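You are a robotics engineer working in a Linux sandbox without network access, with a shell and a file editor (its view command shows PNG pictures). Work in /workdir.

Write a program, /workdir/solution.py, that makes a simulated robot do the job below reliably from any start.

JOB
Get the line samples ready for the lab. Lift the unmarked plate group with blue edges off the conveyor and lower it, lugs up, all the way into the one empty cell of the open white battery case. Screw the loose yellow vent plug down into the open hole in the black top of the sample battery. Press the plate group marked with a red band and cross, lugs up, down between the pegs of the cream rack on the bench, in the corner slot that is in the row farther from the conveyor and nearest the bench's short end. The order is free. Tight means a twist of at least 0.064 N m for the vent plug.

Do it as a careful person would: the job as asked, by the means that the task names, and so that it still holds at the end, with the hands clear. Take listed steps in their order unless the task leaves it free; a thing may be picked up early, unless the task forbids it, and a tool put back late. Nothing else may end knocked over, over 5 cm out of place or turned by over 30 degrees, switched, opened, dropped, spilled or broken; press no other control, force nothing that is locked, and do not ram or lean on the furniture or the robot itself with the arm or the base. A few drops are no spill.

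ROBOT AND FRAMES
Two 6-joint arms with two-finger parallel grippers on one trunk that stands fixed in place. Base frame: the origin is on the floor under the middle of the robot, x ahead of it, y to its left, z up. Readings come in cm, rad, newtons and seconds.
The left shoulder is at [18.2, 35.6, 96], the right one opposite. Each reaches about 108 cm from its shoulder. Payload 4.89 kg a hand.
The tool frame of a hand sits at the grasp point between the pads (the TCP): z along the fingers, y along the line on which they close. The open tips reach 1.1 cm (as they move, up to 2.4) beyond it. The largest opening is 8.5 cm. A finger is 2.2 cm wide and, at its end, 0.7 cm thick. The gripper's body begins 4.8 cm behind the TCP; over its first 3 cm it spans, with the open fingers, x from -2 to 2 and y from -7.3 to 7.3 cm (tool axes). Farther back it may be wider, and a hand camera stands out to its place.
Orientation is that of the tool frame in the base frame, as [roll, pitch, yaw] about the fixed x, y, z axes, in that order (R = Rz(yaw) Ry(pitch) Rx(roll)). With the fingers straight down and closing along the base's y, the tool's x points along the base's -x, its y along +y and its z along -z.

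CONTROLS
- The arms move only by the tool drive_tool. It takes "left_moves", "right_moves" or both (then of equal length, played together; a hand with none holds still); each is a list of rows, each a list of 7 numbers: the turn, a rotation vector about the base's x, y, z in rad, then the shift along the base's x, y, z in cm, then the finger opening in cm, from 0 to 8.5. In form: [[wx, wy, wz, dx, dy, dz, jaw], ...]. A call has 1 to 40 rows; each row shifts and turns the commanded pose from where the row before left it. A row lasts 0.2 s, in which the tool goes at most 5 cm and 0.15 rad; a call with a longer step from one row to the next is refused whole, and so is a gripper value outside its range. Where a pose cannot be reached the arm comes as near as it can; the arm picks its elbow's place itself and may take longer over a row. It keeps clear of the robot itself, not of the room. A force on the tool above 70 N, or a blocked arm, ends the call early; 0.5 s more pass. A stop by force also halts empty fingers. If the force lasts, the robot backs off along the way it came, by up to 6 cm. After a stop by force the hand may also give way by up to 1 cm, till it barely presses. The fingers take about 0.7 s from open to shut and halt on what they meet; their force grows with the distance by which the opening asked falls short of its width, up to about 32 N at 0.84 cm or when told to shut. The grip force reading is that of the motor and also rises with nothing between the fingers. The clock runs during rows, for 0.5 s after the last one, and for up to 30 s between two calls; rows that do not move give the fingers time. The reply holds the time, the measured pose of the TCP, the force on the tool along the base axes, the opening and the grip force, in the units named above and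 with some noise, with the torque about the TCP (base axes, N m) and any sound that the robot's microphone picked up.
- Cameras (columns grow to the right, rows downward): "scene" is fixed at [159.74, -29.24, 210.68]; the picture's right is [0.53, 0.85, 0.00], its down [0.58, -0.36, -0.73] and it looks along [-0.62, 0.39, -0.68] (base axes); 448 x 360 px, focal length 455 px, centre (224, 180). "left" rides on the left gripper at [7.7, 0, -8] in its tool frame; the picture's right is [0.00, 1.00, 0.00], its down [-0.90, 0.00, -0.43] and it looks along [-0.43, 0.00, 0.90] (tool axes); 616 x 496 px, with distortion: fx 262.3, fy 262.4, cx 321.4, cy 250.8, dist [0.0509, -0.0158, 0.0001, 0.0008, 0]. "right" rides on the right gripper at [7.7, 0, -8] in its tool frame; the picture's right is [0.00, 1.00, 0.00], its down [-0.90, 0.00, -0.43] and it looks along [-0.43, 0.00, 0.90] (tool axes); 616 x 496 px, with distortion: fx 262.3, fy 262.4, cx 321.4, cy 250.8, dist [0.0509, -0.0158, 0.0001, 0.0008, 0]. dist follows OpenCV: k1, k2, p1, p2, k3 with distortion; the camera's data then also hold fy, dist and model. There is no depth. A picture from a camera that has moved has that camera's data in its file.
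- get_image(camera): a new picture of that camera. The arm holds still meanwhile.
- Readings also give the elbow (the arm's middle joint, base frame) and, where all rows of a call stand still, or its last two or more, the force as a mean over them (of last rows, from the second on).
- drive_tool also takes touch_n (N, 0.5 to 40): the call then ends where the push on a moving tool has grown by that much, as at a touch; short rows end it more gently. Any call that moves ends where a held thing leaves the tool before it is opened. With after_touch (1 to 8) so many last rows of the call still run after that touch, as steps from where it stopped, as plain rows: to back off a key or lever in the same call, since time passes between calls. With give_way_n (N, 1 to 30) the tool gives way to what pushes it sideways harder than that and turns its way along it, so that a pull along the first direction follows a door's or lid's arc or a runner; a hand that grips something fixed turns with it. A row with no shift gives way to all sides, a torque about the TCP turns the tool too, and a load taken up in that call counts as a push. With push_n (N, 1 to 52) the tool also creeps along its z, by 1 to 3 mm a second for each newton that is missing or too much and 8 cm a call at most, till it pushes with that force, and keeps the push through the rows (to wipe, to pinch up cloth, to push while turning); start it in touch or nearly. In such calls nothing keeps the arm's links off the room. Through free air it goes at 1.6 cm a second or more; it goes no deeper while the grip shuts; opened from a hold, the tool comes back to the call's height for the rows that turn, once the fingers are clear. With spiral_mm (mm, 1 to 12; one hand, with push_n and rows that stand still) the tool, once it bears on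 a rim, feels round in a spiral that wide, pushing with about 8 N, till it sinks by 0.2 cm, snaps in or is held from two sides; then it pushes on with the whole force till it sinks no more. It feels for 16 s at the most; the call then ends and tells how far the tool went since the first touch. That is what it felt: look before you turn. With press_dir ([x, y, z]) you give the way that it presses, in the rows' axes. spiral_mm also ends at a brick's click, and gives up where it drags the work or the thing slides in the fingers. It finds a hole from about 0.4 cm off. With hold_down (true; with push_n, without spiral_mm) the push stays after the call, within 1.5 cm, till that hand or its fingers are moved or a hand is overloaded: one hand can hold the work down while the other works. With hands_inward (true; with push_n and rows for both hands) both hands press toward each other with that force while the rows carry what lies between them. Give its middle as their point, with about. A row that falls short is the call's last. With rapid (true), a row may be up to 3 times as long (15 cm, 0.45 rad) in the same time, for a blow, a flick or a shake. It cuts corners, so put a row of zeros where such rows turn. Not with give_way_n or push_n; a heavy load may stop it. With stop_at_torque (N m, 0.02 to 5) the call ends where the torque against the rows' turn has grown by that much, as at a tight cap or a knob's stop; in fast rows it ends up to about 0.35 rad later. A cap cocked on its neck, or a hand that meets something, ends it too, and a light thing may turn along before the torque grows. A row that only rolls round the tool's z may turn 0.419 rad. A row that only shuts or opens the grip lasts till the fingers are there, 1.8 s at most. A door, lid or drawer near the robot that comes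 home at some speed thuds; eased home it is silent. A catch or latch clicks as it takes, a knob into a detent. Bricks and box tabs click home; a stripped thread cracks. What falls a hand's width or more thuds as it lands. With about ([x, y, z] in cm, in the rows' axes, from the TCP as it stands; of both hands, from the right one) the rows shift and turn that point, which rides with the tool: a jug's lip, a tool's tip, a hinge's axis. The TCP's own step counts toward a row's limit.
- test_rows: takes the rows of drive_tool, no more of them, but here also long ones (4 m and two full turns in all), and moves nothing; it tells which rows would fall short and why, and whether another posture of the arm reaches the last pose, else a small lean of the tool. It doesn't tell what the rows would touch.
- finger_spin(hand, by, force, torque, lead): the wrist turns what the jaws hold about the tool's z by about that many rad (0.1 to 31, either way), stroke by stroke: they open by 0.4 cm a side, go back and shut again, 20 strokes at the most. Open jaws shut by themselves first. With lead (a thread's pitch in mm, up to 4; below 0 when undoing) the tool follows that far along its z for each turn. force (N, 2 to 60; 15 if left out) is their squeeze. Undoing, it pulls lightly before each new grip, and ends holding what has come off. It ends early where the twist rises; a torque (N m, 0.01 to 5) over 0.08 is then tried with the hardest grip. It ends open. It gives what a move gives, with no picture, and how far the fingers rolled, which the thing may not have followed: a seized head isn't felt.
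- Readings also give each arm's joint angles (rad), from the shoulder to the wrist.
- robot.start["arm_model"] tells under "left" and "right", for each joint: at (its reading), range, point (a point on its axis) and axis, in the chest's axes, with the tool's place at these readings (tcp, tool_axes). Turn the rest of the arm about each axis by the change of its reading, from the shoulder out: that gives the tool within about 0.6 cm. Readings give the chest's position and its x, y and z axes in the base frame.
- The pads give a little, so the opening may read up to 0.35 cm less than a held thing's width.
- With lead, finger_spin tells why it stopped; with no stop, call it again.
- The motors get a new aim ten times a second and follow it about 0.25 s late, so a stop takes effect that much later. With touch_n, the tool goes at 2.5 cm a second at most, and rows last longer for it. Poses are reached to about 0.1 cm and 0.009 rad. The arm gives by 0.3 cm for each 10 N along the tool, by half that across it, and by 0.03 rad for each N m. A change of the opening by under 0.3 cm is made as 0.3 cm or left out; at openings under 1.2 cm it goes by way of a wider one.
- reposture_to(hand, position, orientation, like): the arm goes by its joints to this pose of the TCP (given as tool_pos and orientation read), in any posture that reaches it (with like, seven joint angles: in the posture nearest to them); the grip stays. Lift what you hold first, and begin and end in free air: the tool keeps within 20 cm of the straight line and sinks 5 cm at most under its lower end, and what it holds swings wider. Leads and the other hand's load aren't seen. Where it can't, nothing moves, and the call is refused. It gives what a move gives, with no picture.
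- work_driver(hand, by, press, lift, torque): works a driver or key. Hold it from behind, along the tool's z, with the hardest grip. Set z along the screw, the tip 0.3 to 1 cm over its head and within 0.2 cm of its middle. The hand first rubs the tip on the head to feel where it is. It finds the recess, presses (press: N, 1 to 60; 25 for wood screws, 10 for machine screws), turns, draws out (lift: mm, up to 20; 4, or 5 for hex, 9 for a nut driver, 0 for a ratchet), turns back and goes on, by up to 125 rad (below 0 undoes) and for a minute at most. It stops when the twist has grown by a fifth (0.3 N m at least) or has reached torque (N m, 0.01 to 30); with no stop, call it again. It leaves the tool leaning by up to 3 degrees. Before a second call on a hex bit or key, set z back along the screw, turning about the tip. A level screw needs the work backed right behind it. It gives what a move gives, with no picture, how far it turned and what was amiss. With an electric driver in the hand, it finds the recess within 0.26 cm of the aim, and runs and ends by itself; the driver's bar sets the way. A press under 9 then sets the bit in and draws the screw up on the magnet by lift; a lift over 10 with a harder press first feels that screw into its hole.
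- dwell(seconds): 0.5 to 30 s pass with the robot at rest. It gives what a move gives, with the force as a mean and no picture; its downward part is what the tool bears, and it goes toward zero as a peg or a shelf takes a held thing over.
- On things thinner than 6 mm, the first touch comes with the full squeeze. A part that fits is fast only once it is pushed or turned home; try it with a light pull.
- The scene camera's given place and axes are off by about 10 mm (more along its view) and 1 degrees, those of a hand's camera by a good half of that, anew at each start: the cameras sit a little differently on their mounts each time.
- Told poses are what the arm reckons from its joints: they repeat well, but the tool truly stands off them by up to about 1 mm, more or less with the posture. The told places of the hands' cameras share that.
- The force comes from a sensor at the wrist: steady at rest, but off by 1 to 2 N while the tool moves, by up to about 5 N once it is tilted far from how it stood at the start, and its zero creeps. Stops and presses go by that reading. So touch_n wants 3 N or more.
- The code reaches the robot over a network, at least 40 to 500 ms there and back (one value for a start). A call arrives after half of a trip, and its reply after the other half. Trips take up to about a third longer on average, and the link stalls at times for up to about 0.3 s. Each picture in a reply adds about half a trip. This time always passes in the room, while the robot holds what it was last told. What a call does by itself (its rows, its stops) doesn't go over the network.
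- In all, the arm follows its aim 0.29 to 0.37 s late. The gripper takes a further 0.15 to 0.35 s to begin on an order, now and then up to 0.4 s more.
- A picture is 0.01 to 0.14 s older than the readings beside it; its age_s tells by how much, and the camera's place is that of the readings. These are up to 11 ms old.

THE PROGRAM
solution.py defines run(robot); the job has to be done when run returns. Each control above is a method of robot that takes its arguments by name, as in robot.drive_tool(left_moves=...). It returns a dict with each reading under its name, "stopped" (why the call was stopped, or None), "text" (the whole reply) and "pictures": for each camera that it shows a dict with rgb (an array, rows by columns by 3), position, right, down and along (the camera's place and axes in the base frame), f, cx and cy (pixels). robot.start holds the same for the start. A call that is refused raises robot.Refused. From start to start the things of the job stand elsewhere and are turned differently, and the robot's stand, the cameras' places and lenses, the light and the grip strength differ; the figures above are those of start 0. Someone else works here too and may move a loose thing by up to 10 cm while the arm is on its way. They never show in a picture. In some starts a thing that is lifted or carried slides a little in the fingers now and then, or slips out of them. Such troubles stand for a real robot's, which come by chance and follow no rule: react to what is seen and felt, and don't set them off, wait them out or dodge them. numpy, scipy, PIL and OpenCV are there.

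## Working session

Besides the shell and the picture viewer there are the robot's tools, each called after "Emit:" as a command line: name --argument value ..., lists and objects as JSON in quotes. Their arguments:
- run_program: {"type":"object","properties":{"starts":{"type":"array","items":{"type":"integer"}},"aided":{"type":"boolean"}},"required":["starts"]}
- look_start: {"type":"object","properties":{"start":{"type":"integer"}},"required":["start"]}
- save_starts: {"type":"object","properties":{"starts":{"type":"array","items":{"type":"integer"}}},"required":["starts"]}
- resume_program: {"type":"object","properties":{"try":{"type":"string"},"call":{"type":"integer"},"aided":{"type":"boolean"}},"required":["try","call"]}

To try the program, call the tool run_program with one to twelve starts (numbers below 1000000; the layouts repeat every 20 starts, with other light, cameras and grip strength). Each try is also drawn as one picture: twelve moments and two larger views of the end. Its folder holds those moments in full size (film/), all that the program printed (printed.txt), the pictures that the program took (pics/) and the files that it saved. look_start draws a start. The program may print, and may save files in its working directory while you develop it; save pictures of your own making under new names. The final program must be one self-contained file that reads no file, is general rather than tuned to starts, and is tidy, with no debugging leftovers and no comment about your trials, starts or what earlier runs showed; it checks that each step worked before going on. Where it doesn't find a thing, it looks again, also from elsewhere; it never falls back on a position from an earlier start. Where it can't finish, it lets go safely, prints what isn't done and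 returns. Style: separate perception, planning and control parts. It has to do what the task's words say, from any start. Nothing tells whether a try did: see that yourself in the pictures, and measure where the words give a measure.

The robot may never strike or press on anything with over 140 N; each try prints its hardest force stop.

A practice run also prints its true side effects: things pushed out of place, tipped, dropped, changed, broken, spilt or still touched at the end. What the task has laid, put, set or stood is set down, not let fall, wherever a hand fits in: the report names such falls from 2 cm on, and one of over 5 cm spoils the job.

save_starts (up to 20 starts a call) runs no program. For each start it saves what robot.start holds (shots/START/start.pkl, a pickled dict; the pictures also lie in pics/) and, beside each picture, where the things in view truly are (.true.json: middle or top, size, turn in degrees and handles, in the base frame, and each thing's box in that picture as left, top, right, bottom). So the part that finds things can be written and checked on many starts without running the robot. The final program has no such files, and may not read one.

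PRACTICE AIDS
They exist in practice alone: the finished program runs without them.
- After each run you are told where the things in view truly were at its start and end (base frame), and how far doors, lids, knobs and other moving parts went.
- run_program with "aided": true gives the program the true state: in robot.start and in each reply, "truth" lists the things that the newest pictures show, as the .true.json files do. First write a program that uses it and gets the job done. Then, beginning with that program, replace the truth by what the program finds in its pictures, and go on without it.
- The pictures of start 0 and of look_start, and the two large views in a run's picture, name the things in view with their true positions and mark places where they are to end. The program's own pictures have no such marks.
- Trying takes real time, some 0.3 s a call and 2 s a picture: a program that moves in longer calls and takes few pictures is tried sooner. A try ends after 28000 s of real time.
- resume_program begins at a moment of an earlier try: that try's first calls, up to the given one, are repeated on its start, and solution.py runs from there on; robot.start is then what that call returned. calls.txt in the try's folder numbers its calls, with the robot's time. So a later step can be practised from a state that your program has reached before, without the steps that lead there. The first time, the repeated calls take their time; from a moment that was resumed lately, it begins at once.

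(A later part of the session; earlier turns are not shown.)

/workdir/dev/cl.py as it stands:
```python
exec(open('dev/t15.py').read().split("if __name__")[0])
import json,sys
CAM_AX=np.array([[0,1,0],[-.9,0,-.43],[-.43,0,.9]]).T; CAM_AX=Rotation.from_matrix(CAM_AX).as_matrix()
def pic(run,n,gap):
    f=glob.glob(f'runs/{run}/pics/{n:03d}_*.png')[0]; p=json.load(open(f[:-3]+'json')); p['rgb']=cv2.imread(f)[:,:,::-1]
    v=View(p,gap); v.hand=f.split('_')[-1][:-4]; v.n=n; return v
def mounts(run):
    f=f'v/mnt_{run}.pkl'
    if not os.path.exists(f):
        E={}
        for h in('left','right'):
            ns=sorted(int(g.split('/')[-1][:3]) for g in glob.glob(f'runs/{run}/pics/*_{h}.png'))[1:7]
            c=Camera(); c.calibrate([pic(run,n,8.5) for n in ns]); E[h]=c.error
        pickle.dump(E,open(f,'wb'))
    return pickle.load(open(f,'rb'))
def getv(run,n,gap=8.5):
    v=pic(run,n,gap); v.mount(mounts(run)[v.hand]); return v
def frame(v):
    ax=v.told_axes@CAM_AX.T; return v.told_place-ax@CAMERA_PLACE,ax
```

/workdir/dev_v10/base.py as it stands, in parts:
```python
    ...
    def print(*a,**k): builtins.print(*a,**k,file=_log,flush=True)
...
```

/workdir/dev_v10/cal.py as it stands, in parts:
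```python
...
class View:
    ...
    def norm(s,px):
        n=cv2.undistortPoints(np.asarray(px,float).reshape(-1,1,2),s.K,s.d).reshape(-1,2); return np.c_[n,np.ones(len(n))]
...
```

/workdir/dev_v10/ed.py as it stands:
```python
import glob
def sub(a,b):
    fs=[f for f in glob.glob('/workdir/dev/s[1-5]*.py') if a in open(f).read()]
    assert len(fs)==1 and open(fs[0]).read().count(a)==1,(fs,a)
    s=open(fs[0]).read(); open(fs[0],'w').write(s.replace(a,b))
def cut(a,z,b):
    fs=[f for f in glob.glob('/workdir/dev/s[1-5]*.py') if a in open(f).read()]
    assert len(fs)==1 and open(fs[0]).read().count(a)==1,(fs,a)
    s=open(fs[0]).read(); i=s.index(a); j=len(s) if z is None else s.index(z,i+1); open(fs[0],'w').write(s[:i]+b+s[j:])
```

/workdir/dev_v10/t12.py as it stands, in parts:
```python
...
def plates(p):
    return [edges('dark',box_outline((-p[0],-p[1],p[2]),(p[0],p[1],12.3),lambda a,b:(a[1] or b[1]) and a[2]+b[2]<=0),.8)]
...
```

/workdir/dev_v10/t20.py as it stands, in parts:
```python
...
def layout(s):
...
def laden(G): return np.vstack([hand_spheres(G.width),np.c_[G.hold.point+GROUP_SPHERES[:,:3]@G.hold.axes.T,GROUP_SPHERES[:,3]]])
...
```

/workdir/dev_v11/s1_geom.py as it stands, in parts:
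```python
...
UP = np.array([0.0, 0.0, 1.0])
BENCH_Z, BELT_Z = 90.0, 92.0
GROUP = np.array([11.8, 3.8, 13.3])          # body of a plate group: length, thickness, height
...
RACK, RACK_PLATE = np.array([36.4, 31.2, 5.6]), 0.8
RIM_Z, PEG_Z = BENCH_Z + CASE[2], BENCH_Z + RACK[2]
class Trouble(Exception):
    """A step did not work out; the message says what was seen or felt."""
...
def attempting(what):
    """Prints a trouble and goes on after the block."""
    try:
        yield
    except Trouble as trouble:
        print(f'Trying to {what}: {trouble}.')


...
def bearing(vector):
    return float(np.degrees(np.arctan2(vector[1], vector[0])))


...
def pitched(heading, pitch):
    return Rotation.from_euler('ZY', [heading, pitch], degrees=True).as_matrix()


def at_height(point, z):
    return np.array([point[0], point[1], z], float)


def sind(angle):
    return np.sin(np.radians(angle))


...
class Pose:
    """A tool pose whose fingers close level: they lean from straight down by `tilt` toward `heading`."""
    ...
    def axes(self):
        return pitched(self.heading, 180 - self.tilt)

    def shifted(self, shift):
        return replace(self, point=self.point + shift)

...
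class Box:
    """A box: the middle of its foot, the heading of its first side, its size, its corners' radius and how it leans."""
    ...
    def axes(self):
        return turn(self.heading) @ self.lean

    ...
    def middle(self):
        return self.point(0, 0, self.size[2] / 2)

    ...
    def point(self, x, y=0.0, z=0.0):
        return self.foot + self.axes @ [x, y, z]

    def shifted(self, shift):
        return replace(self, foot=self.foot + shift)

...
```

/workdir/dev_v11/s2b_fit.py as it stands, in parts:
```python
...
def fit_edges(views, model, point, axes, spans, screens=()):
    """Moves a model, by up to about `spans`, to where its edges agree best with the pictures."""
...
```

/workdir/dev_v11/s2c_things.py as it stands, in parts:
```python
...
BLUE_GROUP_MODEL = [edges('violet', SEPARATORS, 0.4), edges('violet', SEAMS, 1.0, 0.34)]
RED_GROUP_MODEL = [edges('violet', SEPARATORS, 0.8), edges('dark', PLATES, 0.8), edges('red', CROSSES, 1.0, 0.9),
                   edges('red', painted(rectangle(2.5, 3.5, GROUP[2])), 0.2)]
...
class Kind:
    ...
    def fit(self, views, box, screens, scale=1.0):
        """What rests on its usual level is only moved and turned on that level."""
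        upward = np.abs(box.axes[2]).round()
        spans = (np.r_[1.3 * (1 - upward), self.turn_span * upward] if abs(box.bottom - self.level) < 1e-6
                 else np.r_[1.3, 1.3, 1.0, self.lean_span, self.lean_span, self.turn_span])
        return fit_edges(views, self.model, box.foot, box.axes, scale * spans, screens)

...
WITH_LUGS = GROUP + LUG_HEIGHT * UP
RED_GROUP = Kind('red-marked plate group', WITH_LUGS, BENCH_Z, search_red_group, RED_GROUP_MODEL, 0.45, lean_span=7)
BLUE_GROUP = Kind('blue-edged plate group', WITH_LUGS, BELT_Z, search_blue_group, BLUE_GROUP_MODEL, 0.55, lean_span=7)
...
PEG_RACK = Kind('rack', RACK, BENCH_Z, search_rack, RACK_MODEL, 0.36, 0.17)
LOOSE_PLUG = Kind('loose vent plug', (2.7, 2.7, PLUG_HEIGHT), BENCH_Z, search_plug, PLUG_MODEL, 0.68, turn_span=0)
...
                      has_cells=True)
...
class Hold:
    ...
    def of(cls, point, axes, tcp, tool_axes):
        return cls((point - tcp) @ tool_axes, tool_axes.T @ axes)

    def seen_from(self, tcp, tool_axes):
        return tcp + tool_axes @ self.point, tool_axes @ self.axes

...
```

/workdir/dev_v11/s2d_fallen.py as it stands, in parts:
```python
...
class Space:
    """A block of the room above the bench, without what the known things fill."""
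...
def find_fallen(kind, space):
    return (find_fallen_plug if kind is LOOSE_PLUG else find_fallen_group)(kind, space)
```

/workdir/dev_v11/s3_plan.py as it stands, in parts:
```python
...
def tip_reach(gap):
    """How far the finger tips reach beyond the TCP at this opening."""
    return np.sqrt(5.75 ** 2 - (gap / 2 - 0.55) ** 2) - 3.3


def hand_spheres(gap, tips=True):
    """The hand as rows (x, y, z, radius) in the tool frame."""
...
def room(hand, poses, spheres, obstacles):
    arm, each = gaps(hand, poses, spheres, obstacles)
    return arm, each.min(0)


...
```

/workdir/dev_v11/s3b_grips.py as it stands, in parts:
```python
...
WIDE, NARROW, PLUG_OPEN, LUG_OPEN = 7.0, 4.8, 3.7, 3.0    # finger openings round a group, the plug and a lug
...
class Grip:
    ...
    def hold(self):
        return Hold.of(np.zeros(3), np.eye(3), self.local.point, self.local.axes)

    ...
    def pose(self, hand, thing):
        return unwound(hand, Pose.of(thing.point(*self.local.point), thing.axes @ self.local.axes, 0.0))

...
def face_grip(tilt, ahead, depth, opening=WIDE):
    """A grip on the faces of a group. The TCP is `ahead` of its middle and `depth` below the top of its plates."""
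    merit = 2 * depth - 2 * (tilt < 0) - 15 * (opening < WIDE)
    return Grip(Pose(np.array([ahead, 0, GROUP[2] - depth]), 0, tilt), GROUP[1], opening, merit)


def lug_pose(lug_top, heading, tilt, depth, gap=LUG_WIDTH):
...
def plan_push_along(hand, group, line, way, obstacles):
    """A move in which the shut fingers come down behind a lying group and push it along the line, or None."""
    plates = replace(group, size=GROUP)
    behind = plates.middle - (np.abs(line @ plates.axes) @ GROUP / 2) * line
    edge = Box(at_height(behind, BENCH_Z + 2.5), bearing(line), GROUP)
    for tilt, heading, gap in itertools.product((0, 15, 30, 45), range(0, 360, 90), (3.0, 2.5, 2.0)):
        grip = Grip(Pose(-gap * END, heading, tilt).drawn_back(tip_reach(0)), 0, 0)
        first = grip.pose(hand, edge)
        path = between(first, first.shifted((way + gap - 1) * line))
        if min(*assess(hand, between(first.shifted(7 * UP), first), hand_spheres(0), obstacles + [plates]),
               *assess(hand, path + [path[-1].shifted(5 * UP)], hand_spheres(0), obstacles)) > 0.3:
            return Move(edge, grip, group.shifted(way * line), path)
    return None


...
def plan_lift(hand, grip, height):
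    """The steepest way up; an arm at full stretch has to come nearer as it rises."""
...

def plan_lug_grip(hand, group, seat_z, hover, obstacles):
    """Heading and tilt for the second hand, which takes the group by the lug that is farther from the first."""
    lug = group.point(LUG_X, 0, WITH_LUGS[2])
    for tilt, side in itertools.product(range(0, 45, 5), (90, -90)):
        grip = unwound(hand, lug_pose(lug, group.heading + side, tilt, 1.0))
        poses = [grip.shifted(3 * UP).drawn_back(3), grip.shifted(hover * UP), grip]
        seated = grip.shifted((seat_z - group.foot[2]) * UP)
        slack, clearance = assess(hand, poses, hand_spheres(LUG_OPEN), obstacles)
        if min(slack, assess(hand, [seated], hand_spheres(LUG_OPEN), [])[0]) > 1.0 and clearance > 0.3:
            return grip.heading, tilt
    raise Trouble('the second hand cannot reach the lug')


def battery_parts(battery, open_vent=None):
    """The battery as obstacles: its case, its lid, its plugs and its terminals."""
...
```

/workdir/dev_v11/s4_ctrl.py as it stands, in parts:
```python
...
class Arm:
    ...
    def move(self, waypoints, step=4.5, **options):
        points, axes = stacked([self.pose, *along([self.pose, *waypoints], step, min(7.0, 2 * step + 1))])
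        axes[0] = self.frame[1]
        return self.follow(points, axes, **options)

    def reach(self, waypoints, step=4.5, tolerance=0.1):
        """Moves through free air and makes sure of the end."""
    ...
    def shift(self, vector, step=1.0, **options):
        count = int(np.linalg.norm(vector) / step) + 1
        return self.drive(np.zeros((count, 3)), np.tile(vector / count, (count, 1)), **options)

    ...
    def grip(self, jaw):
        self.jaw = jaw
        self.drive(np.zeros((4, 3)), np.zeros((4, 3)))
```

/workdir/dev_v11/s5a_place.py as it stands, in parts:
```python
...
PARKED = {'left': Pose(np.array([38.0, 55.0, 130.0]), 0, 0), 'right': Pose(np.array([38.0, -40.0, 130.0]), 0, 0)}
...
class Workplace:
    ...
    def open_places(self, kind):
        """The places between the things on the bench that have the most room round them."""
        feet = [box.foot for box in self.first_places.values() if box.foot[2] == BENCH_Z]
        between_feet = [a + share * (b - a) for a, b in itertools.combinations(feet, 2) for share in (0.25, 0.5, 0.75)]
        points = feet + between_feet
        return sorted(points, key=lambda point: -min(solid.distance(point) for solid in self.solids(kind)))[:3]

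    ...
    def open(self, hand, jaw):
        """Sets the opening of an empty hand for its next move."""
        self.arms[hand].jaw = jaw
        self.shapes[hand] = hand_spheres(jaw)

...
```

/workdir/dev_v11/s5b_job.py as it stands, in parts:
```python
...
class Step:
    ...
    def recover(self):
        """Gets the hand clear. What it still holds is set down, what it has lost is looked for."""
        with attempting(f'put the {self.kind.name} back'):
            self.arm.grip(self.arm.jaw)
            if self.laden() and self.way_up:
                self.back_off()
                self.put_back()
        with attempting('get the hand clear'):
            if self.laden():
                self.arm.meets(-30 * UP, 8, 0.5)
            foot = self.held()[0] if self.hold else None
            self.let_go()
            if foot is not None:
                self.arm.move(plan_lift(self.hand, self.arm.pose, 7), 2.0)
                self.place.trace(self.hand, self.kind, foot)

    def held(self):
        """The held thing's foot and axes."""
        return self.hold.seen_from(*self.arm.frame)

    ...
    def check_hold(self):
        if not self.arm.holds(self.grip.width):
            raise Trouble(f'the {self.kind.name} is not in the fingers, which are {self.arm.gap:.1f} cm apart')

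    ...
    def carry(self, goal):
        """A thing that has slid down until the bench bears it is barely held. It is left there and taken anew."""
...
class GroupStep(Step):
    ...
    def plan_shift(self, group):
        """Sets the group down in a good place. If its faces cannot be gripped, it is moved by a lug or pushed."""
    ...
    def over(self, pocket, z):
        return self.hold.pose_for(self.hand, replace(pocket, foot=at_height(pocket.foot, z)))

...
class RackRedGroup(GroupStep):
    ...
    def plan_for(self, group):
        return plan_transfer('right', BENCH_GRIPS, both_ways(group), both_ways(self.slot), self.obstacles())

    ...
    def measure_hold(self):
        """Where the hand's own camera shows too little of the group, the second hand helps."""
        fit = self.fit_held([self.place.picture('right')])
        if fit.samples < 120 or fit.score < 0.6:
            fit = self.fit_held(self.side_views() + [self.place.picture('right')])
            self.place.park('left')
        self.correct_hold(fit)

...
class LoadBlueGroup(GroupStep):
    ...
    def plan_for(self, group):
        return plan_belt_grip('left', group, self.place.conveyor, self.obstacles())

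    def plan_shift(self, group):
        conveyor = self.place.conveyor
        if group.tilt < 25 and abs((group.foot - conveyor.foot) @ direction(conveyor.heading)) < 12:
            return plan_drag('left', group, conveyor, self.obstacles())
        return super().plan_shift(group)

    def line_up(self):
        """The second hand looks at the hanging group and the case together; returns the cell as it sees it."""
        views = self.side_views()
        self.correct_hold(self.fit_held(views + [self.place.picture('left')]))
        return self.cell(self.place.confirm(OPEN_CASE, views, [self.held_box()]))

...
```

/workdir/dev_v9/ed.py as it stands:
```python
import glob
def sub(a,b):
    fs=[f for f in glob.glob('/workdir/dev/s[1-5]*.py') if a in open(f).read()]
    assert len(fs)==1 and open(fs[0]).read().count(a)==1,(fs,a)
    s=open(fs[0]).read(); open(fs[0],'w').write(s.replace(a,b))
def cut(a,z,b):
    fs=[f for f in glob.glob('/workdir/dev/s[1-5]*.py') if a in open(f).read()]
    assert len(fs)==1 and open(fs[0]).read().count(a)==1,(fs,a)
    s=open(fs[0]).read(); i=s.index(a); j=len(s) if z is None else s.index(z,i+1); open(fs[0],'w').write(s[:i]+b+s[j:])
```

View /workdir/v/a.png

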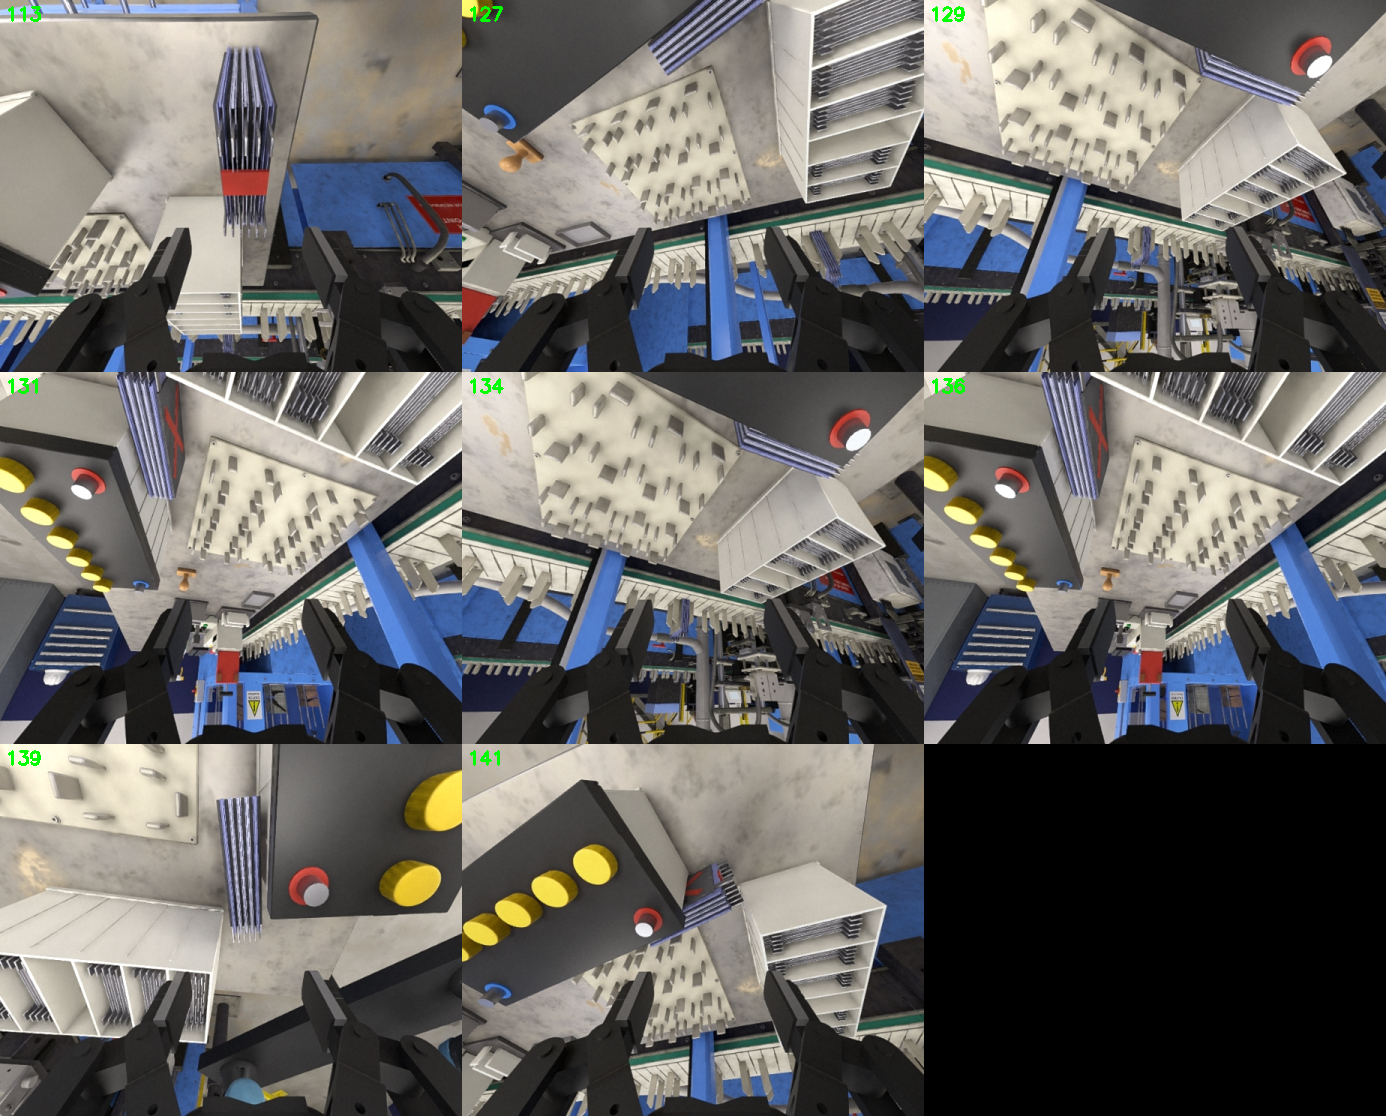

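```bash
cd /workdir; cat > dev/t57.py <<'EOF'
exec(open('dev/cl.py').read())
M=RED_GROUP_MODEL+BLUE_GROUP_MODEL
SL={184:(82.7,-1.4),185:(82.7,-1.4),186:(79.2,2.1),187:(86.3,-5),188:(75.7,5.6),190:(82.7,-1.4),191:(82.7,-1.4),192:(86.3,-5),193:(79.2,2.1),194:(82.7,-1.4),195:(82.7,-1.4)}
for s,sl in SL.items():
    run=f'050_start{s}'; sl=np.array([*sl,90.8])
    for f in sorted(glob.glob(f'runs/{run}/pics/*_right.json')):
        n=int(f.split('/')[-1][:3]); v=pic(run,n,3.7); fr=frame(v); P=Pose.of(*fr,45)
        if np.linalg.norm(P.point[:2]-sl[:2])<1.5 and P.point[2]<113:
            v=getv(run,n,3.7); g=face_grip(20,.3,2.3) if P.tilt>17 else face_grip(15,0,2.3); tcp,ta=fr
            holds=[(tcp-k*UP,ta) for k in range(5)]+[(tcp,ta@pitched(0,k)) for k in(-14,14)]
            F=max((fit_edges([v],M,*g.hold.seen_from(*h),[1.2,.2,.8,0,7,0]) for h in holds),key=lambda f:(f.score-.3)*f.samples)
            R=PEG_RACK.fit([v],Box(sl+10.25*U-11.25*V-.8*UP,45,RACK),[Box.of(F.point,F.axes,WITH_LUGS)],.55); e=R.point-(sl+10.25*U-11.25*V)
            d=F.point-sl; t=tcp-sl
            print(s,n,'tool %.2f %.2f z%.1f tilt %.1f'%(t@U,t@V,tcp[2],P.tilt),'foot %.2f %.2f below %.2f pitch %.1f  %.2f/%d'%(d@U,d@V,tcp[2]-F.point[2],np.degrees(np.arcsin(-F.axes[2,0])),F.score,F.samples),'rack err %.2f %.2f %.2f'%(e@U,e@V,R.score),mounts(run)['right'][3:],flush=True)
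EOF
python dev/t57.py; grep -n "RACK_MODEL" -B12 -A6 dev/s2c_things.py | sed -n 1,50p
```

```text
184 123 tool 0.04 -0.11 z110.3 tilt -14.6 foot 2.23 0.27 below 10.80 pitch 9.5  0.47/51 rack err 0.09 0.29 0.50 [0.19 0.8  1.23]
184 128 tool 0.06 -0.08 z110.3 tilt -14.6 foot 2.25 0.31 below 10.80 pitch 9.5  0.47/51 rack err 0.09 0.29 0.50 [0.19 0.8  1.23]
185 121 tool 0.09 -0.08 z110.3 tilt 20.1 foot 0.78 -0.13 below 12.78 pitch -5.3  0.81/184 rack err -0.18 0.20 0.52 [ 0.03  0.95 -1.27]
185 124 tool 0.25 -0.01 z107.1 tilt 15.0 foot 1.97 -0.08 below 12.72 pitch -11.7  0.61/166 rack err -0.20 0.22 0.49 [ 0.03  0.95 -1.27]
185 130 tool 0.37 0.11 z107.1 tilt 15.0 foot 1.67 0.04 below 10.92 pitch -11.3  0.55/156 rack err -0.18 0.27 0.49 [ 0.03  0.95 -1.27]
185 133 tool 0.35 0.08 z111.0 tilt 14.9 foot 1.94 0.08 below 11.96 pitch -11.8  0.54/163 rack err -0.18 0.22 0.51 [ 0.03  0.95 -1.27]
185 139 tool 0.35 0.08 z111.0 tilt 14.9 foot 1.85 0.05 below 11.74 pitch -11.6  0.55/160 rack err -0.16 0.20 0.51 [ 0.03  0.95 -1.27]
185 173 tool 0.16 0.04 z110.3 tilt 19.7 foot 0.52 0.07 below 11.21 pitch -4.3  0.85/187 rack err -0.20 0.27 0.52 [ 0.03  0.95 -1.27]
185 176 tool 0.36 -0.11 z106.1 tilt 15.6 foot 1.74 -0.07 below 11.39 pitch -13.1  0.45/156 rack err -0.13 0.25 0.46 [ 0.03  0.95 -1.27]
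185 181 tool 0.43 -0.09 z106.2 tilt 15.5 foot 0.30 -0.18 below 13.23 pitch 0.9  0.29/200 rack err -0.11 0.20 0.45 [ 0.03  0.95 -1.27]
185 185 tool 0.45 -0.06 z110.5 tilt 15.5 foot 0.60 -0.18 below 13.33 pitch -0.2  0.29/194 rack err -0.16 0.20 0.52 [ 0.03  0.95 -1.27]
185 190 tool 0.44 -0.05 z110.5 tilt 15.5 foot 0.59 -0.17 below 13.33 pitch -0.2  0.28/194 rack err -0.18 0.25 0.52 [ 0.03  0.95 -1.27]
186 114 tool 0.23 0.01 z110.4 tilt 20.1 foot -0.00 -0.03 below 11.03 pitch -0.1  0.83/189 rack err -0.20 0.25 0.49 [0.2  0.14 0.34]
187 115 tool 0.10 0.04 z110.4 tilt 20.1 foot -0.13 0.07 below 10.96 pitch 0.2  0.85/179 rack err -0.22 0.18 0.49 [-0.38 -0.33  0.65]
188 133 tool -1.02 0.88 z110.2 tilt 9.9 foot -0.71 0.60 below 11.11 pitch -6.6  0.07/154 rack err 0.02 0.11 0.66 [-0.25  0.21 -1.32]
188 135 tool -1.15 -0.75 z109.9 tilt 9.9 foot -1.47 -1.10 below 11.84 pitch -1.9  0.06/170 rack err 0.02 0.13 0.56 [-0.25  0.21 -1.32]
188 150 tool 0.32 0.06 z110.3 tilt 19.8 foot -0.11 0.04 below 10.93 pitch 0.5  0.77/216 rack err -0.00 0.22 0.58 [-0.25  0.21 -1.32]
190 117 tool 0.30 0.06 z110.5 tilt 19.9 foot 0.03 -0.01 below 11.23 pitch 0.4  0.84/192 rack err -0.09 0.18 0.50 [-0.06 -0.17 -0.17]
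191 118 tool 0.30 0.18 z110.5 tilt 20.0 foot -0.05 0.32 below 11.20 pitch 0.6  0.77/193 rack err -0.16 0.29 0.53 [-0.07 -0.12 -0.26]
192 120 tool 0.11 0.08 z110.4 tilt 19.6 foot -0.31 -0.03 below 11.10 pitch 1.0  0.77/212 rack err -0.25 0.29 0.51 [-0.24  0.08 -0.3 ]
193 117 tool 0.13 -0.08 z110.5 tilt 19.9 foot -0.23 -0.16 below 11.07 pitch 0.1  0.86/192 rack err -0.29 0.11 0.54 [-0.35 -0.38 -0.15]
194 117 tool 0.19 0.07 z110.4 tilt 19.7 foot -0.26 -0.02 below 14.10 pitch -0.3  0.81/197 rack err -0.18 0.16 0.51 [-0.15  0.05 -0.31]
195 118 tool 0.32 -0.14 z110.4 tilt -20.1 foot 4.50 -0.07 below 10.19 pitch 24.0  0.18/164 rack err 0.04 0.18 0.50 [ 0.36 -0.45  0.41]
195 124 tool 0.32 -0.13 z110.4 tilt -20.1 foot 4.50 -0.05 below 10.19 pitch 24.0  0.18/164 rack err 0.02 0.18 0.50 [ 0.36 -0.45  0.41]
45-                       ((0, 1.5, 13.6), (3.4, 1.5, 13.6), -UP - SIDE, UP, SIDE),
46-                       ((0, 1.5, 13.6), (3.4, 1.5, 13.6), -UP - SIDE, SIDE, UP),
47-                       ((0, 1.8, 12.8), (5.2, 1.8, 12.8), UP - SIDE, SIDE, -SIDE)])
48-SEAMS = [((5.85 * x, y, 1), (5.85 * x, y, 12.8), SIDE, x * END, -x * END)
49-         for x in (-1, 1) for y in 0.68 * np.arange(-2, 3)]
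50-PLATES = box_outline((-5.35, -1.9, 0), (5.35, 1.9, 12.3), lambda a, b: (a[1] or b[1]) and not upper(a, b))
51-CROSSES = mirrored([((-4, 1.85, 1.95), (4, 1.85, 10.05), UP, SIDE, -SIDE)])
52-BLUE_GROUP_MODEL = [edges('violet', SEPARATORS, 0.4), edges('violet', SEAMS, 1.0, 0.34)]
53-RED_GROUP_MODEL = [edges('violet', SEPARATORS, 0.8), edges('dark', PLATES, 0.8), edges('red', CROSSES, 1.0, 0.9),
54-                   edges('red', painted(rectangle(2.5, 3.5, GROUP[2])), 0.2)]
55-CASE_MODEL = rim_edges(END, np.r_[CELL_X - PITCH / 2, CELL_X[-1] + PITCH / 2] * 1.005, 6.1 * SIDE)
56-CASE_MODEL += rim_edges(SIDE, (-6.3, 6.3), 13.5 * END)
57:RACK_MODEL = [edges('dark', [side for x, y, a, b in pegs_of(slot) for side in box_outline(
58-    (x - a / 2, y - b / 2, RACK_PLATE + 0.2), (x + a / 2, y + b / 2, RACK_PLATE + 3.6), upright)], 1.6)
59-    for slot in SLOTS]
60-PLUG_MODEL = [edges('yellow', cylinder_outline(0, 0, PLUG_RADIUS, PLUG_HEIGHT - 0.15))]
61-BATTERY_MODEL = [edges('dark', box_outline((-14.1, -6.8, 15.6), (14.1, 6.8, 17.3), upper_without(face)), 1.0)
62-                 for face in (END, SIDE)]
63-BATTERY_MODEL += [edges('yellow', [segment for x in CELL_X
--
150-        return max(found, key=lambda pair: pair[0])[1].box(self.size) if found else None
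151-
152-    def find(self, views, screens):
153-        """The thing's place anywhere on its usual level, or None."""
154-        return self.best((strength, self.fit(views, Box(at_height(point, self.level), heading, self.size), screens))
155-                         for strength, point, heading in self.search(Ground(views), self.level))
156-
157-
158-WITH_LUGS = GROUP + LUG_HEIGHT * UP
159-RED_GROUP = Kind('red-marked plate group', WITH_LUGS, BENCH_Z, search_red_group, RED_GROUP_MODEL, 0.45, lean_span=7)
160-BLUE_GROUP = Kind('blue-edged plate group', WITH_LUGS, BELT_Z, search_blue_group, BLUE_GROUP_MODEL, 0.55, lean_span=7)
161-OPEN_CASE = Kind('open case', CASE, BENCH_Z, search_case, CASE_MODEL, 0.52, has_cells=True)
162:PEG_RACK = Kind('rack', RACK, BENCH_Z, search_rack, RACK_MODEL, 0.36, 0.17)
163-LOOSE_PLUG = Kind('loose vent plug', (2.7, 2.7, PLUG_HEIGHT), BENCH_Z, search_plug, PLUG_MODEL, 0.68, turn_span=0)
164-SAMPLE_BATTERY = Kind('sample battery', BATTERY + 2.3 * UP, BENCH_Z, search_battery, BATTERY_MODEL, 0.35, 0.2,
165-                      has_cells=True)
166-
167-
168-@dataclass
```

```bash
cd /workdir; ls; ls dev | tr '\n' ' '; cat dev/dbg.py; grep -n "def pegs_of" -A12 dev/s2c_things.py; for d in dev_v*; do echo $d; grep -h -A22 "def press_in" $d/*.py | head -26; done | head -120
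```

```text
dev
dev_v10
dev_v11
dev_v4
dev_v5
dev_v6
dev_v7
dev_v8
dev_v9
pics
runs
shots
sol_050.py
solution.py
start0
summ.py
v
b.sh base.py cal.py cl.py col.py data.py dbg.py e1.py e10.py e11.py e12.py e2.py e3.py e4.py e5.py e6.py e7.py e8.py e9.py ed.py final_a.py final_b.py ik.py kin.py lg.sh lint.py mont.py ortho.py pm.py s1_geom.py s2a_cam.py s2b_fit.py s2c_things.py s2d_fallen.py s3_plan.py s3b_grips.py s4_ctrl.py s5a_place.py s5b_job.py sh.py sum.py t1.py t10.py t11.py t12.py t13.py t14.py t15.py t16.py t17.py t18.py t19.py t2.py t20.py t21.py t22.py t23.py t24.py t25.py t26.py t26b.py t27.py t28.py t3.py t30.py t31.py t32.py t33.py t34.py t35.py t36.py t37.py t38.py t39.py t4.py t40.py t41.py t42.py t43.py t44.py t45.py t46.py t47.py t48.py t49.py t5.py t50.py t51.py t52.py t53.py t54.py t55.py t56.py t57.py t6.py t7.py t8.py t9.py tr.py x1.py x2.py x3.py x4.py x5.py x6.py x7.py x8.py x9.py 

import pickle,builtins,time,sys,traceback
np.set_printoptions(precision=2,suppress=True,linewidth=200)
_log=open("log.txt","w"); _shots=[]; _truth={}; _st={}
def log(*a,**k): builtins.print(*a,**k,file=_log,flush=True)
def print(*a): builtins.print(*a); log('PRINT',*a)
def _who(): return '/'.join([f.name for f in traceback.extract_stack() if f.name not in('_who','_run_code','_run_module_as_main','follow','complete','call','_call','drive','<module>','run','_run','do','_pic','_fit','<lambda>','<listcomp>')][-3:])
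_c=Arm.call
def _call(a,control,**arguments):
    _c(a,control,**arguments)
    t=a.readings; h=a.hand; P=a.pose; _st['n']=_st.get('n',0)+1
    o={k:v for k,v in arguments.items() if not k.endswith('moves') and k not in('hand','seconds')}
    s=t['stopped'] or ''; s='TOUCH' if 'as was asked' in s else s[:90]
    log('#%d %.0f'%(_st['n'],t['clock']),h[0],_who(),P.point,'%.0f/%.1f'%(P.heading,P.tilt),'F',np.round(t[h+'_contact_force'],1),'T',np.array(t[h+'_ft_torque']),'g',t[h+'_finger_gap'],t[h+'_gripper_force'],o or '',s,*[l for l in t['text'].split('\n') if not l.startswith(('left','right','clock','chest','stopped'))])
Arm.call=_call
def _pic(self,hand):
    r=self.robot.get_image(camera=hand); _st['n']=_st.get('n',0)+1; v=View(r['pictures'][hand],self.arms[hand].gap); v.mount(self.cameras[hand].error)
    p=dict(r['pictures'][hand]); p['rgb']=cv2.imencode('.png',np.asarray(p['rgb']))[1]
    for t in r.get('truth',[]): _truth[t['name']]=t
    _st['truth']=r.get('truth',[]); v.index=len(_shots)
    _shots.append(dict(name=_who(),hand=hand,pic=p,truth=r.get('truth',[]),gap=self.arms[hand].gap,frames={h:a.frame for h,a in self.arms.items()},error=self.cameras[hand].error))
    return v
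Workplace.picture=_pic
_f=fit_edges; _fits=[]
def fit_edges(views,model,point,axes,spans,screens=(),**k):
    f=_f(views,model,point,axes,spans,screens,**k); w=_who()
    _fits.append(dict(who=w,views=[v.index for v in views],point=point,axes=axes,spans=spans,fit=(f.point,f.axes,f.score)))
    if 'find' not in w or f.score>.3:
        near=[t for t in list(_st['truth'])+list(_truth.values()) if 'foot_top_z' in t and 'white' not in t['name']]
        c=lambda t:f.point+f.axes[:,2]*t['size'][2]/2
        t=min(near,key=lambda t:np.linalg.norm(t['centre']-c(t))+(t not in _st['truth'])*.5,default=None)
        e='' if t is None or np.linalg.norm(t['centre']-c(t))>3 else 'ERR %s %s %.1f tilt %s'%(t['name'][:9],(c(t)-t['centre'])@f.axes,wrap(bearing(f.axes[:,0])-t['yaw'],90),t['tilt'])
        log('  fit',w.replace('/fit_edges',''),[v.index for v in views],f.point,'%.1f pitch %.1f'%(bearing(f.axes[:,0]),np.degrees(-f.axes[2,0])),'moved',(f.point-point)@f.axes,'%.2f/%.2f/%d'%(f.score,f.weakest,f.samples),e)
    return f
_r=run
def run(robot):
    try: _r(robot)
    except Exception: log(traceback.format_exc()); raise
    finally: pickle.dump((_shots,_fits),open('shots.pkl','wb'))
_ct=cell_texture
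def cell_texture(*a):
    t=_ct(*a); log('   tex %.3f'%t,end=''); return t
11:def pegs_of(slot):
12-    """The pegs round a slot of the rack, as (x, y, length, width)."""
13-    x, y = slot
14-    at_faces = [(x + a, y + b, 1.4, 0.6) for a in (-3.5, 3.5) for b in (-2.45, 2.45)]
15-    return at_faces + [(x + a, y, 0.6, 2.2) for a in (-6.5, 6.5)]
16-
17-
18-def upright(first, second):
19-    return first[2] == second[2] == 0
20-
21-
22-def upper(first, second):
23-    return first[2] + second[2] > 0
dev_v10
    def press_in(self, slot):
        """Presses the group down between the pegs. If it only bears on them, it is lifted and tried a little aside."""
        def seated():
            return self.held()[0][2] < (slot.foot[2] + PEG_Z) / 2 - 0.2

        for x, y in FEELS[:5]:
            self.measure_hold()
            self.way_back = self.over(slot, PEG_Z + 4)
            self.arm.reach([self.over(replace(slot, foot=slot.point(x, y)), PEG_Z + 2.5)], 1.0)
            stopped = self.arm.shift((slot.foot[2] - self.held()[0][2] - 1.5) * UP, 0.5, touch_n=20)
            self.check_hold()
            if not (stopped and seated()):
                self.measure_hold()
            if seated():
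                return
            self.arm.shift((PEG_Z + 3 - self.held()[0][2]) * UP)
            self.check_hold()
        raise Trouble('the group does not go down between the pegs')

    def check(self):
        place, slot = self.place, self.slot
        views = place.look('right', slot.point(0, 0, 2), 27, 0, (-30, 40), place.screens())
        fit = fit_edges(views, RED_GROUP_MODEL, slot.foot, slot.axes, [0.8, 0.8, 1.5, 0, 0, 0])
--
    def press_in(self, slot):
        """Presses the group down between the pegs. If it only bears on them, it is lifted and tried a little aside."""
dev_v11
    def press_in(self, slot):
        """Presses the group down between the pegs. If it only bears on them, it is lifted and tried a little aside."""
        def seated():
            return self.held()[0][2] < (slot.foot[2] + PEG_Z) / 2 - 0.2

        for x, y in FEELS[:5]:
            self.measure_hold()
            self.way_back = self.over(slot, PEG_Z + 4)
            self.arm.reach([self.over(replace(slot, foot=slot.point(x, y)), PEG_Z + 2.5)], 1.0)
            stopped = self.arm.shift((slot.foot[2] - self.held()[0][2] - 1.5) * UP, 0.5, touch_n=20)
            self.check_hold()
            if not (stopped and seated()):
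                self.measure_hold()
            if seated():
                return
            self.arm.shift((PEG_Z + 3 - self.held()[0][2]) * UP)
            self.check_hold()
        raise Trouble('the group does not go down between the pegs')

    def check(self):
        place, slot = self.place, self.slot
        views = place.look('right', slot.point(0, 0, 2), 27, 0, (-30, 40), place.screens())
        fit = fit_edges(views, RED_GROUP_MODEL, slot.foot, slot.axes, [0.8, 0.8, 1.5, 0, 0, 0])
dev_v4
dev_v5
dev_v6
dev_v7
dev_v8
    def press_in(self, slot):
        """Presses the group down between the pegs. If it only bears on them, it is lifted and tried a little aside."""
        def seated():
            return self.held()[0][2] < (slot.foot[2] + PEG_Z) / 2 - 0.2

        for x, y in FEELS[:5]:
            self.measure_hold()
            self.way_back = self.over(slot, PEG_Z + 4)
            self.arm.reach([self.over(replace(slot, foot=slot.point(x, y)), PEG_Z + 2.5)], 1.0)
            stopped = self.arm.shift((slot.foot[2] - self.held()[0][2] - 1.5) * UP, 0.5, touch_n=20)
            self.check_hold()
            if not (stopped and seated()):
                self.measure_hold()
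            if seated():
                return
            self.arm.shift((PEG_Z + 3 - self.held()[0][2]) * UP)
            self.check_hold()
        raise Trouble('the group does not go down between the pegs')

    def check(self):
        place, slot = self.place, self.slot
        views = place.look('right', slot.point(0, 0, 2), 27, 0, (-30, 40), place.screens())
        fit = fit_edges(views, RED_GROUP_MODEL, slot.foot, slot.axes, [0.8, 0.8, 1.5, 0, 0, 0])
dev_v9
    def press_in(self, slot):
        """Presses the group down between the pegs. If it only bears on them, it is lifted and tried a little aside."""
        def seated():
            return self.held()[0][2] < (slot.foot[2] + PEG_Z) / 2 - 0.2

        for x, y in FEELS[:5]:
            self.measure_hold()
            self.way_back = self.over(slot, PEG_Z + 4)
            self.arm.reach([self.over(replace(slot, foot=slot.point(x, y)), PEG_Z + 2.5)], 1.0)
            stopped = self.arm.shift((slot.foot[2] - self.held()[0][2] - 1.5) * UP, 0.5, touch_n=20)
            self.check_hold()
            if not (stopped and seated()):
                self.measure_hold()
            if seated():
                return
            self.arm.shift((PEG_Z + 3 - self.held()[0][2]) * UP)
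            self.check_hold()
        raise Trouble('the group does not go down between the pegs')

    def check(self):
        place, slot = self.place, self.slot
        views = place.look('right', slot.point(0, 0, 2), 27, 0, (-30, 40), place.screens())
        fit = fit_edges(views, RED_GROUP_MODEL, slot.foot, slot.axes, [0.8, 0.8, 1.5, 0, 0, 0])
```

```bash
cd /workdir; cat > /tmp/e2.py <<'EOF'
exec(open('/workdir/dev/ed.py').read())
sub('''    """A grip on the faces of a group. The TCP is `ahead` of its middle and `depth` below the top of its plates."""
    merit = 2 * depth - 2 * (tilt < 0) - 15 * (opening < WIDE)
''','''    """A grip on the faces of a group. The TCP is `ahead` of its middle and `depth` below the top of its plates.
    The farther the pads are beside the middle, the more the group's weight tends to swing it."""
    beside = abs(ahead + (tip_reach(GROUP[1]) - min(depth, 1.55)) / 2 * sind(tilt))
    merit = 2 * depth - 10 * beside - 2 * (tilt < 0) - 15 * (opening < WIDE)
''')
sub('''def plan_lug_grip(hand, group, seat_z''','''def plan_hang(hand, hold, foot, heading, tilt):
    """The pose that has the held thing's foot at `foot`, with a tilt as near to `tilt` as the arm can reach."""
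    poses = [Pose(foot, heading, tilt + more) for more in sorted(range(-25, 26), key=abs)]
    poses = [pose.shifted(-pose.axes @ hold.point) for pose in poses]
    return poses[np.argmax(room(hand, poses, hand_spheres(WIDE), [])[0].slack > 0.3)]


def plan_lug_grip(hand, group, seat_z''')
sub('''    def press_in(self, slot):
''','''    def line_up(self, slot):
        """Hangs the group over the slot. The hand turns against a large swing; a small one would only come back."""
        for _ in range(2):
            self.measure_hold()
            upright, tilt = self.over(slot, PEG_Z), self.arm.pose.tilt
            swung = abs(upright.tilt - tilt) > 7
            self.way_back = plan_hang('right', self.hold, at_height(slot.foot, PEG_Z + 2.5), upright.heading,
                                      upright.tilt if swung else tilt)
            self.arm.reach([self.way_back], 1.0)
            if not swung:
                return

    def press_in(self, slot):
''')
sub('''            self.measure_hold()
            self.way_back = self.over(slot, PEG_Z + 4)
            self.arm.reach([self.over(replace(slot, foot=slot.point(x, y)), PEG_Z + 2.5)], 1.0)
            stopped = self.arm.shift((slot.foot[2] - self.held()[0][2] - 1.5) * UP, 0.5, touch_n=20)
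''','''            aim = replace(slot, foot=slot.point(x, y))
            self.line_up(aim)
            hanging = self.arm.pose
            righting = [replace(hanging, point=self.over(aim, slot.foot[2] + z).point) for z in (0.8, -1.5)]
            stopped = self.arm.move([hanging.shifted(-4.3 * UP), *righting], 0.5, touch_n=20)
''')
sub('''        """Presses the group down between the pegs. If it only bears on them, it is lifted and tried a little aside."""
''','''        """The group enters as it hangs, and the pegs right it. If it bears on them, it is tried a little aside."""
''')
sub('''            self.arm.shift((PEG_Z + 3 - self.held()[0][2]) * UP)
            self.check_hold()
        raise Trouble('the group does not go down''','''            self.arm.move(plan_lift('right', self.arm.pose, PEG_Z + 3 - self.held()[0][2]), 1.0)
            self.check_hold()
        raise Trouble('the group does not go down''')
sub('''        with attempting('get the hand clear'):
            if self.laden():
''','''        with attempting(f'find another place for the {self.kind.name}'):
            if self.laden() and self.way_up:
                aside = at_height(self.place.open_places(self.kind)[0] - self.held()[0], 1)
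                self.carry(self.arm.pose.shifted(aside))
        with attempting('get the hand clear'):
            if self.laden():
''')
sub('''    edge = Box(at_height(behind, BENCH_Z + 2.5), bearing(line), GROUP)
    for tilt, heading, gap in itertools.product((0, 15, 30, 45), range(0, 360, 90), (3.0, 2.5, 2.0)):
''','''    heights = [BENCH_Z + 2.5] + [PEG_Z + 1] * (plates.middle[2] > BENCH_Z + 5)
    for z, tilt, heading, gap in itertools.product(heights, (0, 15, 30, 45), range(0, 360, 90), (3.0, 2.5, 2.0)):
        edge = Box(at_height(behind, z), bearing(line), GROUP)
''')
EOF
python /tmp/e2.py; python dev/t20.py | cut -c1-150
cat > dev/t58.py <<'EOF'
exec(open('dev/cl.py').read()); exec(open('dev/t20.py').read().split("if __name__")[0].split('\n',1)[1])
exec(''.join(open(f).read() for f in sorted(glob.glob('dev/s[45]*.py'))))
L=layout(9); print({k:(b.foot,b.heading) for k,b in L.items()})
run='050_start189'; vs=[getv(run,n) for n in(139,141)]
def world(L,red):
    P=Workplace.__new__(Workplace); P.places={SAMPLE_BATTERY:L['bat'],OPEN_CASE:L['case'],PEG_RACK:L['rack'],BLUE_GROUP:L['blue'],RED_GROUP:red}
    P.first_places={**P.places,RED_GROUP:L['red'],LOOSE_PLUG:L['plug']}; P.shapes={h:hand_spheres(8.5) for h in PARKED}
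    class A:
        def __init__(s,h): s.pose=PARKED[h]
    P.arms={h:A(h) for h in PARKED}; S=RackRedGroup(P); S.slot=L['slot']; return P,S
if __name__=='__main__':
    sp=Space(vs,[L['case'],*battery_parts(L['bat'])],(50,-35),(95,15)); red=find_fallen(RED_GROUP,sp); print(red.middle,red.axes,red.tilt)
    for k in range(4):
        P,S=world(L,red); t=time.time()
        if S.plan_for(red): print('final plan'); break
        m=S.plan_shift(red); print(m and (m.grip.local,m.grip.width,m.thing.foot,m.target.middle,m.target.tilt),time.time()-t)
        if not m: break
        red=m.target
EOF
python dev/t58.py
```

```text
0 2.1/-0.6 (45, 20, 1.3, 7.0, 45) [(55, -9, 106, 45), (77, 5, 115, 45)] t15 pick 77 42..-27 1.2s
1 3.2/-0.6 (45, 15, 2.3, 7.0, 45) [(44, -7, 115, 45), (72, -7, 123, 45)] t0 pick 123 47..-22 11.7s
2 3.2/-0.6 (45, 15, 2.3, 7.0, 45) [(70, -14, 105, 45), (70, -14, 111, 45)] t5 pick 53 42..-27 0.9s
3 5.5/-0.6 (45, 15, 2.3, 7.0, 45) [(36, -13, 105, 44), (67, 6, 111, 44)] t0 pick 121 62..-7 1.7s
4 3.1/-0.6 (45, -15, 2.3, 7.0, 225) [(55, -8, 105, -135), (65, -1, 105, -135), (76, 5, 111, -135)] t5 pick 73 39..-30 0.8s
5 3.2/-0.6 (45, 15, 2.3, 7.0, 45) [(49, -5, 105, 45), (74, -1, 111, 45)] t35 pick 23 18..-31 0.9s
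6 4.4/-0.6 (45, 15, 2.3, 7.0, 45) [(46, -5, 105, 44), (52, -11, 111, 44)] t5 pick 127 58..-11 1.1s
7 3.6/-0.6 (45, 20, 1.3, 7.0, 45) [(73, -18, 106, 44), (73, -18, 112, 44)] t0 pick 79 39..-30 drag t56 1.1s
8 5.5/-0.6 (45, 15, 2.3, 7.0, 45) [(41, -2, 105, 44), (48, -9, 111, 44)] t20 pick 101 60..-9 1.6s
9 3.6/-0.6 (45, 20, 1.3, 7.0, 45) [(46, -6, 115, 44), (75, -10, 127, 44)] t25 pick 9 15..-54 drag t56 10.9s
10 3.2/-0.6 (45, 15, 2.3, 7.0, 45) [(56, -10, 105, 45), (76, 5, 111, 45)] t0 pick 113 56..-13 0.9s
11 3.2/-0.6 (45, 15, 2.3, 7.0, 45) [(70, -14, 105, 45), (70, -14, 111, 45)] t0 pick 123 48..-21 0.9s
12 3.6/-0.6 (45, 20, 1.3, 7.0, 45) [(73, -18, 106, 44), (73, -18, 112, 44)] t15 pick 79 29..-40 drag t56 1.0s
13 4.4/-0.6 (45, 15, 2.3, 7.0, 45) [(66, -11, 105, 44), (66, -11, 111, 44)] t0 pick 27 36..-33 0.8s
14 3.2/-0.6 (45, 15, 2.3, 7.0, 45) [(56, -14, 105, 45), (70, -14, 111, 45)] t0 pick 123 49..-20 0.9s
15 3.2/-0.6 (225, -15, 2.3, 7.0, 225) [(42, -12, 105, -135), (72, -7, 127, -135), (79, 2, 115, -135)] t20 pick 63 55..-14 3.2s
16 3.2/-0.6 (45, 15, 2.3, 7.0, 45) [(70, -14, 105, 45), (70, -14, 111, 45)] t15 pick 43 31..-38 1.0s
17 4.4/-0.6 (45, 15, 2.3, 7.0, 45) [(50, 2, 115, 44), (69, -4, 127, 44)] t0 pick 47 63..-6 9.9s
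18 3.6/-0.6 (45, 20, 1.3, 7.0, 45) [(58, -7, 106, 44), (82, -7, 115, 44)] t0 pick 89 45..-24 drag t50 1.0s
19 4.4/-0.6 (45, 15, 2.3, 7.0, 45) [(53, -6, 105, 44), (70, 2, 111, 44)] t10 pick 57 35..-34 0.7s
{'slot': (array([86.18, -4.91, 90.8 ]), 45), 'rack': (array([101.38,  -5.61,  90.  ]), 45), 'blue': (array([111. ,  50.6,  92. ]), 45), 'red': (array([46.7, -5.7, 90. ]), 45), 'case': (array([72.9, 10.6, 90. ]), 45), 'bat': (array([ 76.9, -25.9,  90. ]), 144.0), 'plug': (array([66.42, -8.48, 90.  ]), 0)}
[ 71.76 -11.19  95.83] [[ 0.   -0.56 -0.83]
 [ 0.   -0.83  0.56]
 [-1.   -0.    0.  ]] 89.99999999999999Traceback (most recent call last):
  File "/workdir/dev/t58.py", line 16, in <module>
    m=S.plan_shift(red); print(m and (m.grip.local,m.grip.width,m.thing.foot,m.target.middle,m.target.tilt),time.time()-t)
  File "<string>", line 426, in plan_shift
  File "<string>", line 1269, in plan_push
  File "<string>", line 1251, in plan_push_along
TypeError: can't multiply sequence by non-int of type 'numpy.bool'
```

```bash
cd /workdir; cat > /tmp/e3.py <<'EOF'
exec(open('/workdir/dev/ed.py').read())
sub("merit = 2 * depth - 10 * beside","merit = 2.5 * depth - 6 * beside")
sub("heights = [BENCH_Z + 2.5] + [PEG_Z + 1] * (plates.middle[2] > BENCH_Z + 5)","heights = [z for z in (BENCH_Z + 2.5, PEG_Z + 1) if z < plates.middle[2] + 1.5]")
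EOF
python /tmp/e3.py; python dev/t58.py | tail -n +4 & python dev/t20.py | cut -c1-50; wait; cat dev/x9.py | head -30; cat dev/b.sh; cat dev/x8.py
```

```text
 [-1.   -0.    0.  ]] 89.99999999999999
None 8.47552227973938
0 2.0/-0.6 (45, 20, 2.3, 7.0, 45) [(55, -8, 105, 4
1 3.2/-0.6 (45, 15, 2.3, 7.0, 45) [(44, -7, 115, 4
2 3.2/-0.6 (45, 15, 2.3, 7.0, 45) [(70, -14, 105, 
3 5.5/-0.6 (45, 15, 2.3, 7.0, 45) [(36, -13, 105, 
4 3.1/-0.6 (45, -15, 2.3, 7.0, 225) [(55, -8, 105,
5 3.2/-0.6 (45, 15, 2.3, 7.0, 45) [(49, -5, 105, 4
6 4.4/-0.6 (45, 15, 2.3, 7.0, 45) [(46, -5, 105, 4
7 3.5/-0.6 (45, 20, 2.3, 7.0, 45) [(74, -17, 105, 
8 5.5/-0.6 (45, 15, 2.3, 7.0, 45) [(41, -2, 105, 4
9 3.5/-0.6 (45, 20, 2.3, 7.0, 45) [(50, -9, 115, 4
10 3.2/-0.6 (45, 15, 2.3, 7.0, 45) [(56, -10, 105,
11 3.2/-0.6 (45, 15, 2.3, 7.0, 45) [(70, -14, 105,
12 3.5/-0.6 (45, 20, 2.3, 7.0, 45) [(74, -17, 105,
13 4.4/-0.6 (45, 15, 2.3, 7.0, 45) [(66, -11, 105,
14 3.2/-0.6 (45, 15, 2.3, 7.0, 45) [(56, -14, 105,
15 3.2/-0.6 (225, -15, 2.3, 7.0, 225) [(42, -12, 1
16 3.2/-0.6 (45, 15, 2.3, 7.0, 45) [(70, -14, 105,
17 4.4/-0.6 (45, 15, 2.3, 7.0, 45) [(50, 2, 115, 4
18 3.5/-0.6 (45, 20, 2.3, 7.0, 45) [(74, -17, 105,
19 4.4/-0.6 (45, 15, 2.3, 7.0, 45) [(53, -6, 105, 

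# believed places are made wrong once, as if the things had been moved
_rng=np.random.default_rng(); _moved=set(); _loc=Workplace.locate; _sv=Workplace.survey
def _off(self,kind,b):
    for _ in range(50):
        d=_rng.uniform(3,10)*direction(_rng.uniform(0,360)); n=b.shifted(d)
        if n.shifted(UP).clearance(self.solids(kind))>1: print('MOVED',kind.name,d.round(1)); return n
    return b
def locate(self,hand,kind,*a):
    if ('s',kind.name) not in _moved and kind in (OPEN_CASE,RED_GROUP,LOOSE_PLUG,SAMPLE_BATTERY) and kind in self.places and _rng.random()<.5:
        self.places[kind]=_off(self,kind,self.places[kind])
    _moved.add(('s',kind.name))
    return _loc(self,hand,kind,*a)
Workplace.locate=locate
_prep=Step.prepare
def prepare(self):
    P=self.place
    if self.kind.name in _moved: return _prep(self)
    _moved.add(self.kind.name)
    k={'loo':[LOOSE_PLUG,SAMPLE_BATTERY],'red':[RED_GROUP],'blu':[OPEN_CASE]}[self.kind.name[:3]]; k=k[_rng.integers(len(k))]
    plan=_prep(self)
    true=P.places[k]
    for _ in range(10):
        P.places[k]=_off(P,k,true); p=self.plan_for(P.places[self.kind])
        if p: return p
    P.places[k]=true; return plan
Step.prepare=prepare
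#!/bin/bash
cd /workdir; cat dev/s[1-5]*.py dev/dbg.py $@ > solution.py; python -m pyflakes solution.py 2>/dev/null | head; python -c "import ast;ast.parse(open('solution.py').read())"

_sh=Step.shift
def shift(self,m):
    print('SHIFT',self.kind.name[:3],'path' if m.path else 'air','tilt %.0f->%.0f'%(m.thing.tilt,m.target.tilt),m.thing.middle.round(),m.target.middle.round(),'grip',m.grip.local.heading,m.grip.local.tilt,m.grip.opening); _sh(self,m)
Step.shift=shift
def _r(robot):
    place = Workplace(robot); place.arms['right'].shift(8*UP,3)
    for hand in ('right', 'left'):
        place.survey(hand, IN_SIGHT[hand])
    print({k.name:(b.foot.round(1),round(b.heading)) for k,b in place.places.items()})
    step=RackRedGroup(place)
    print(step.complete() or step.complete())
```

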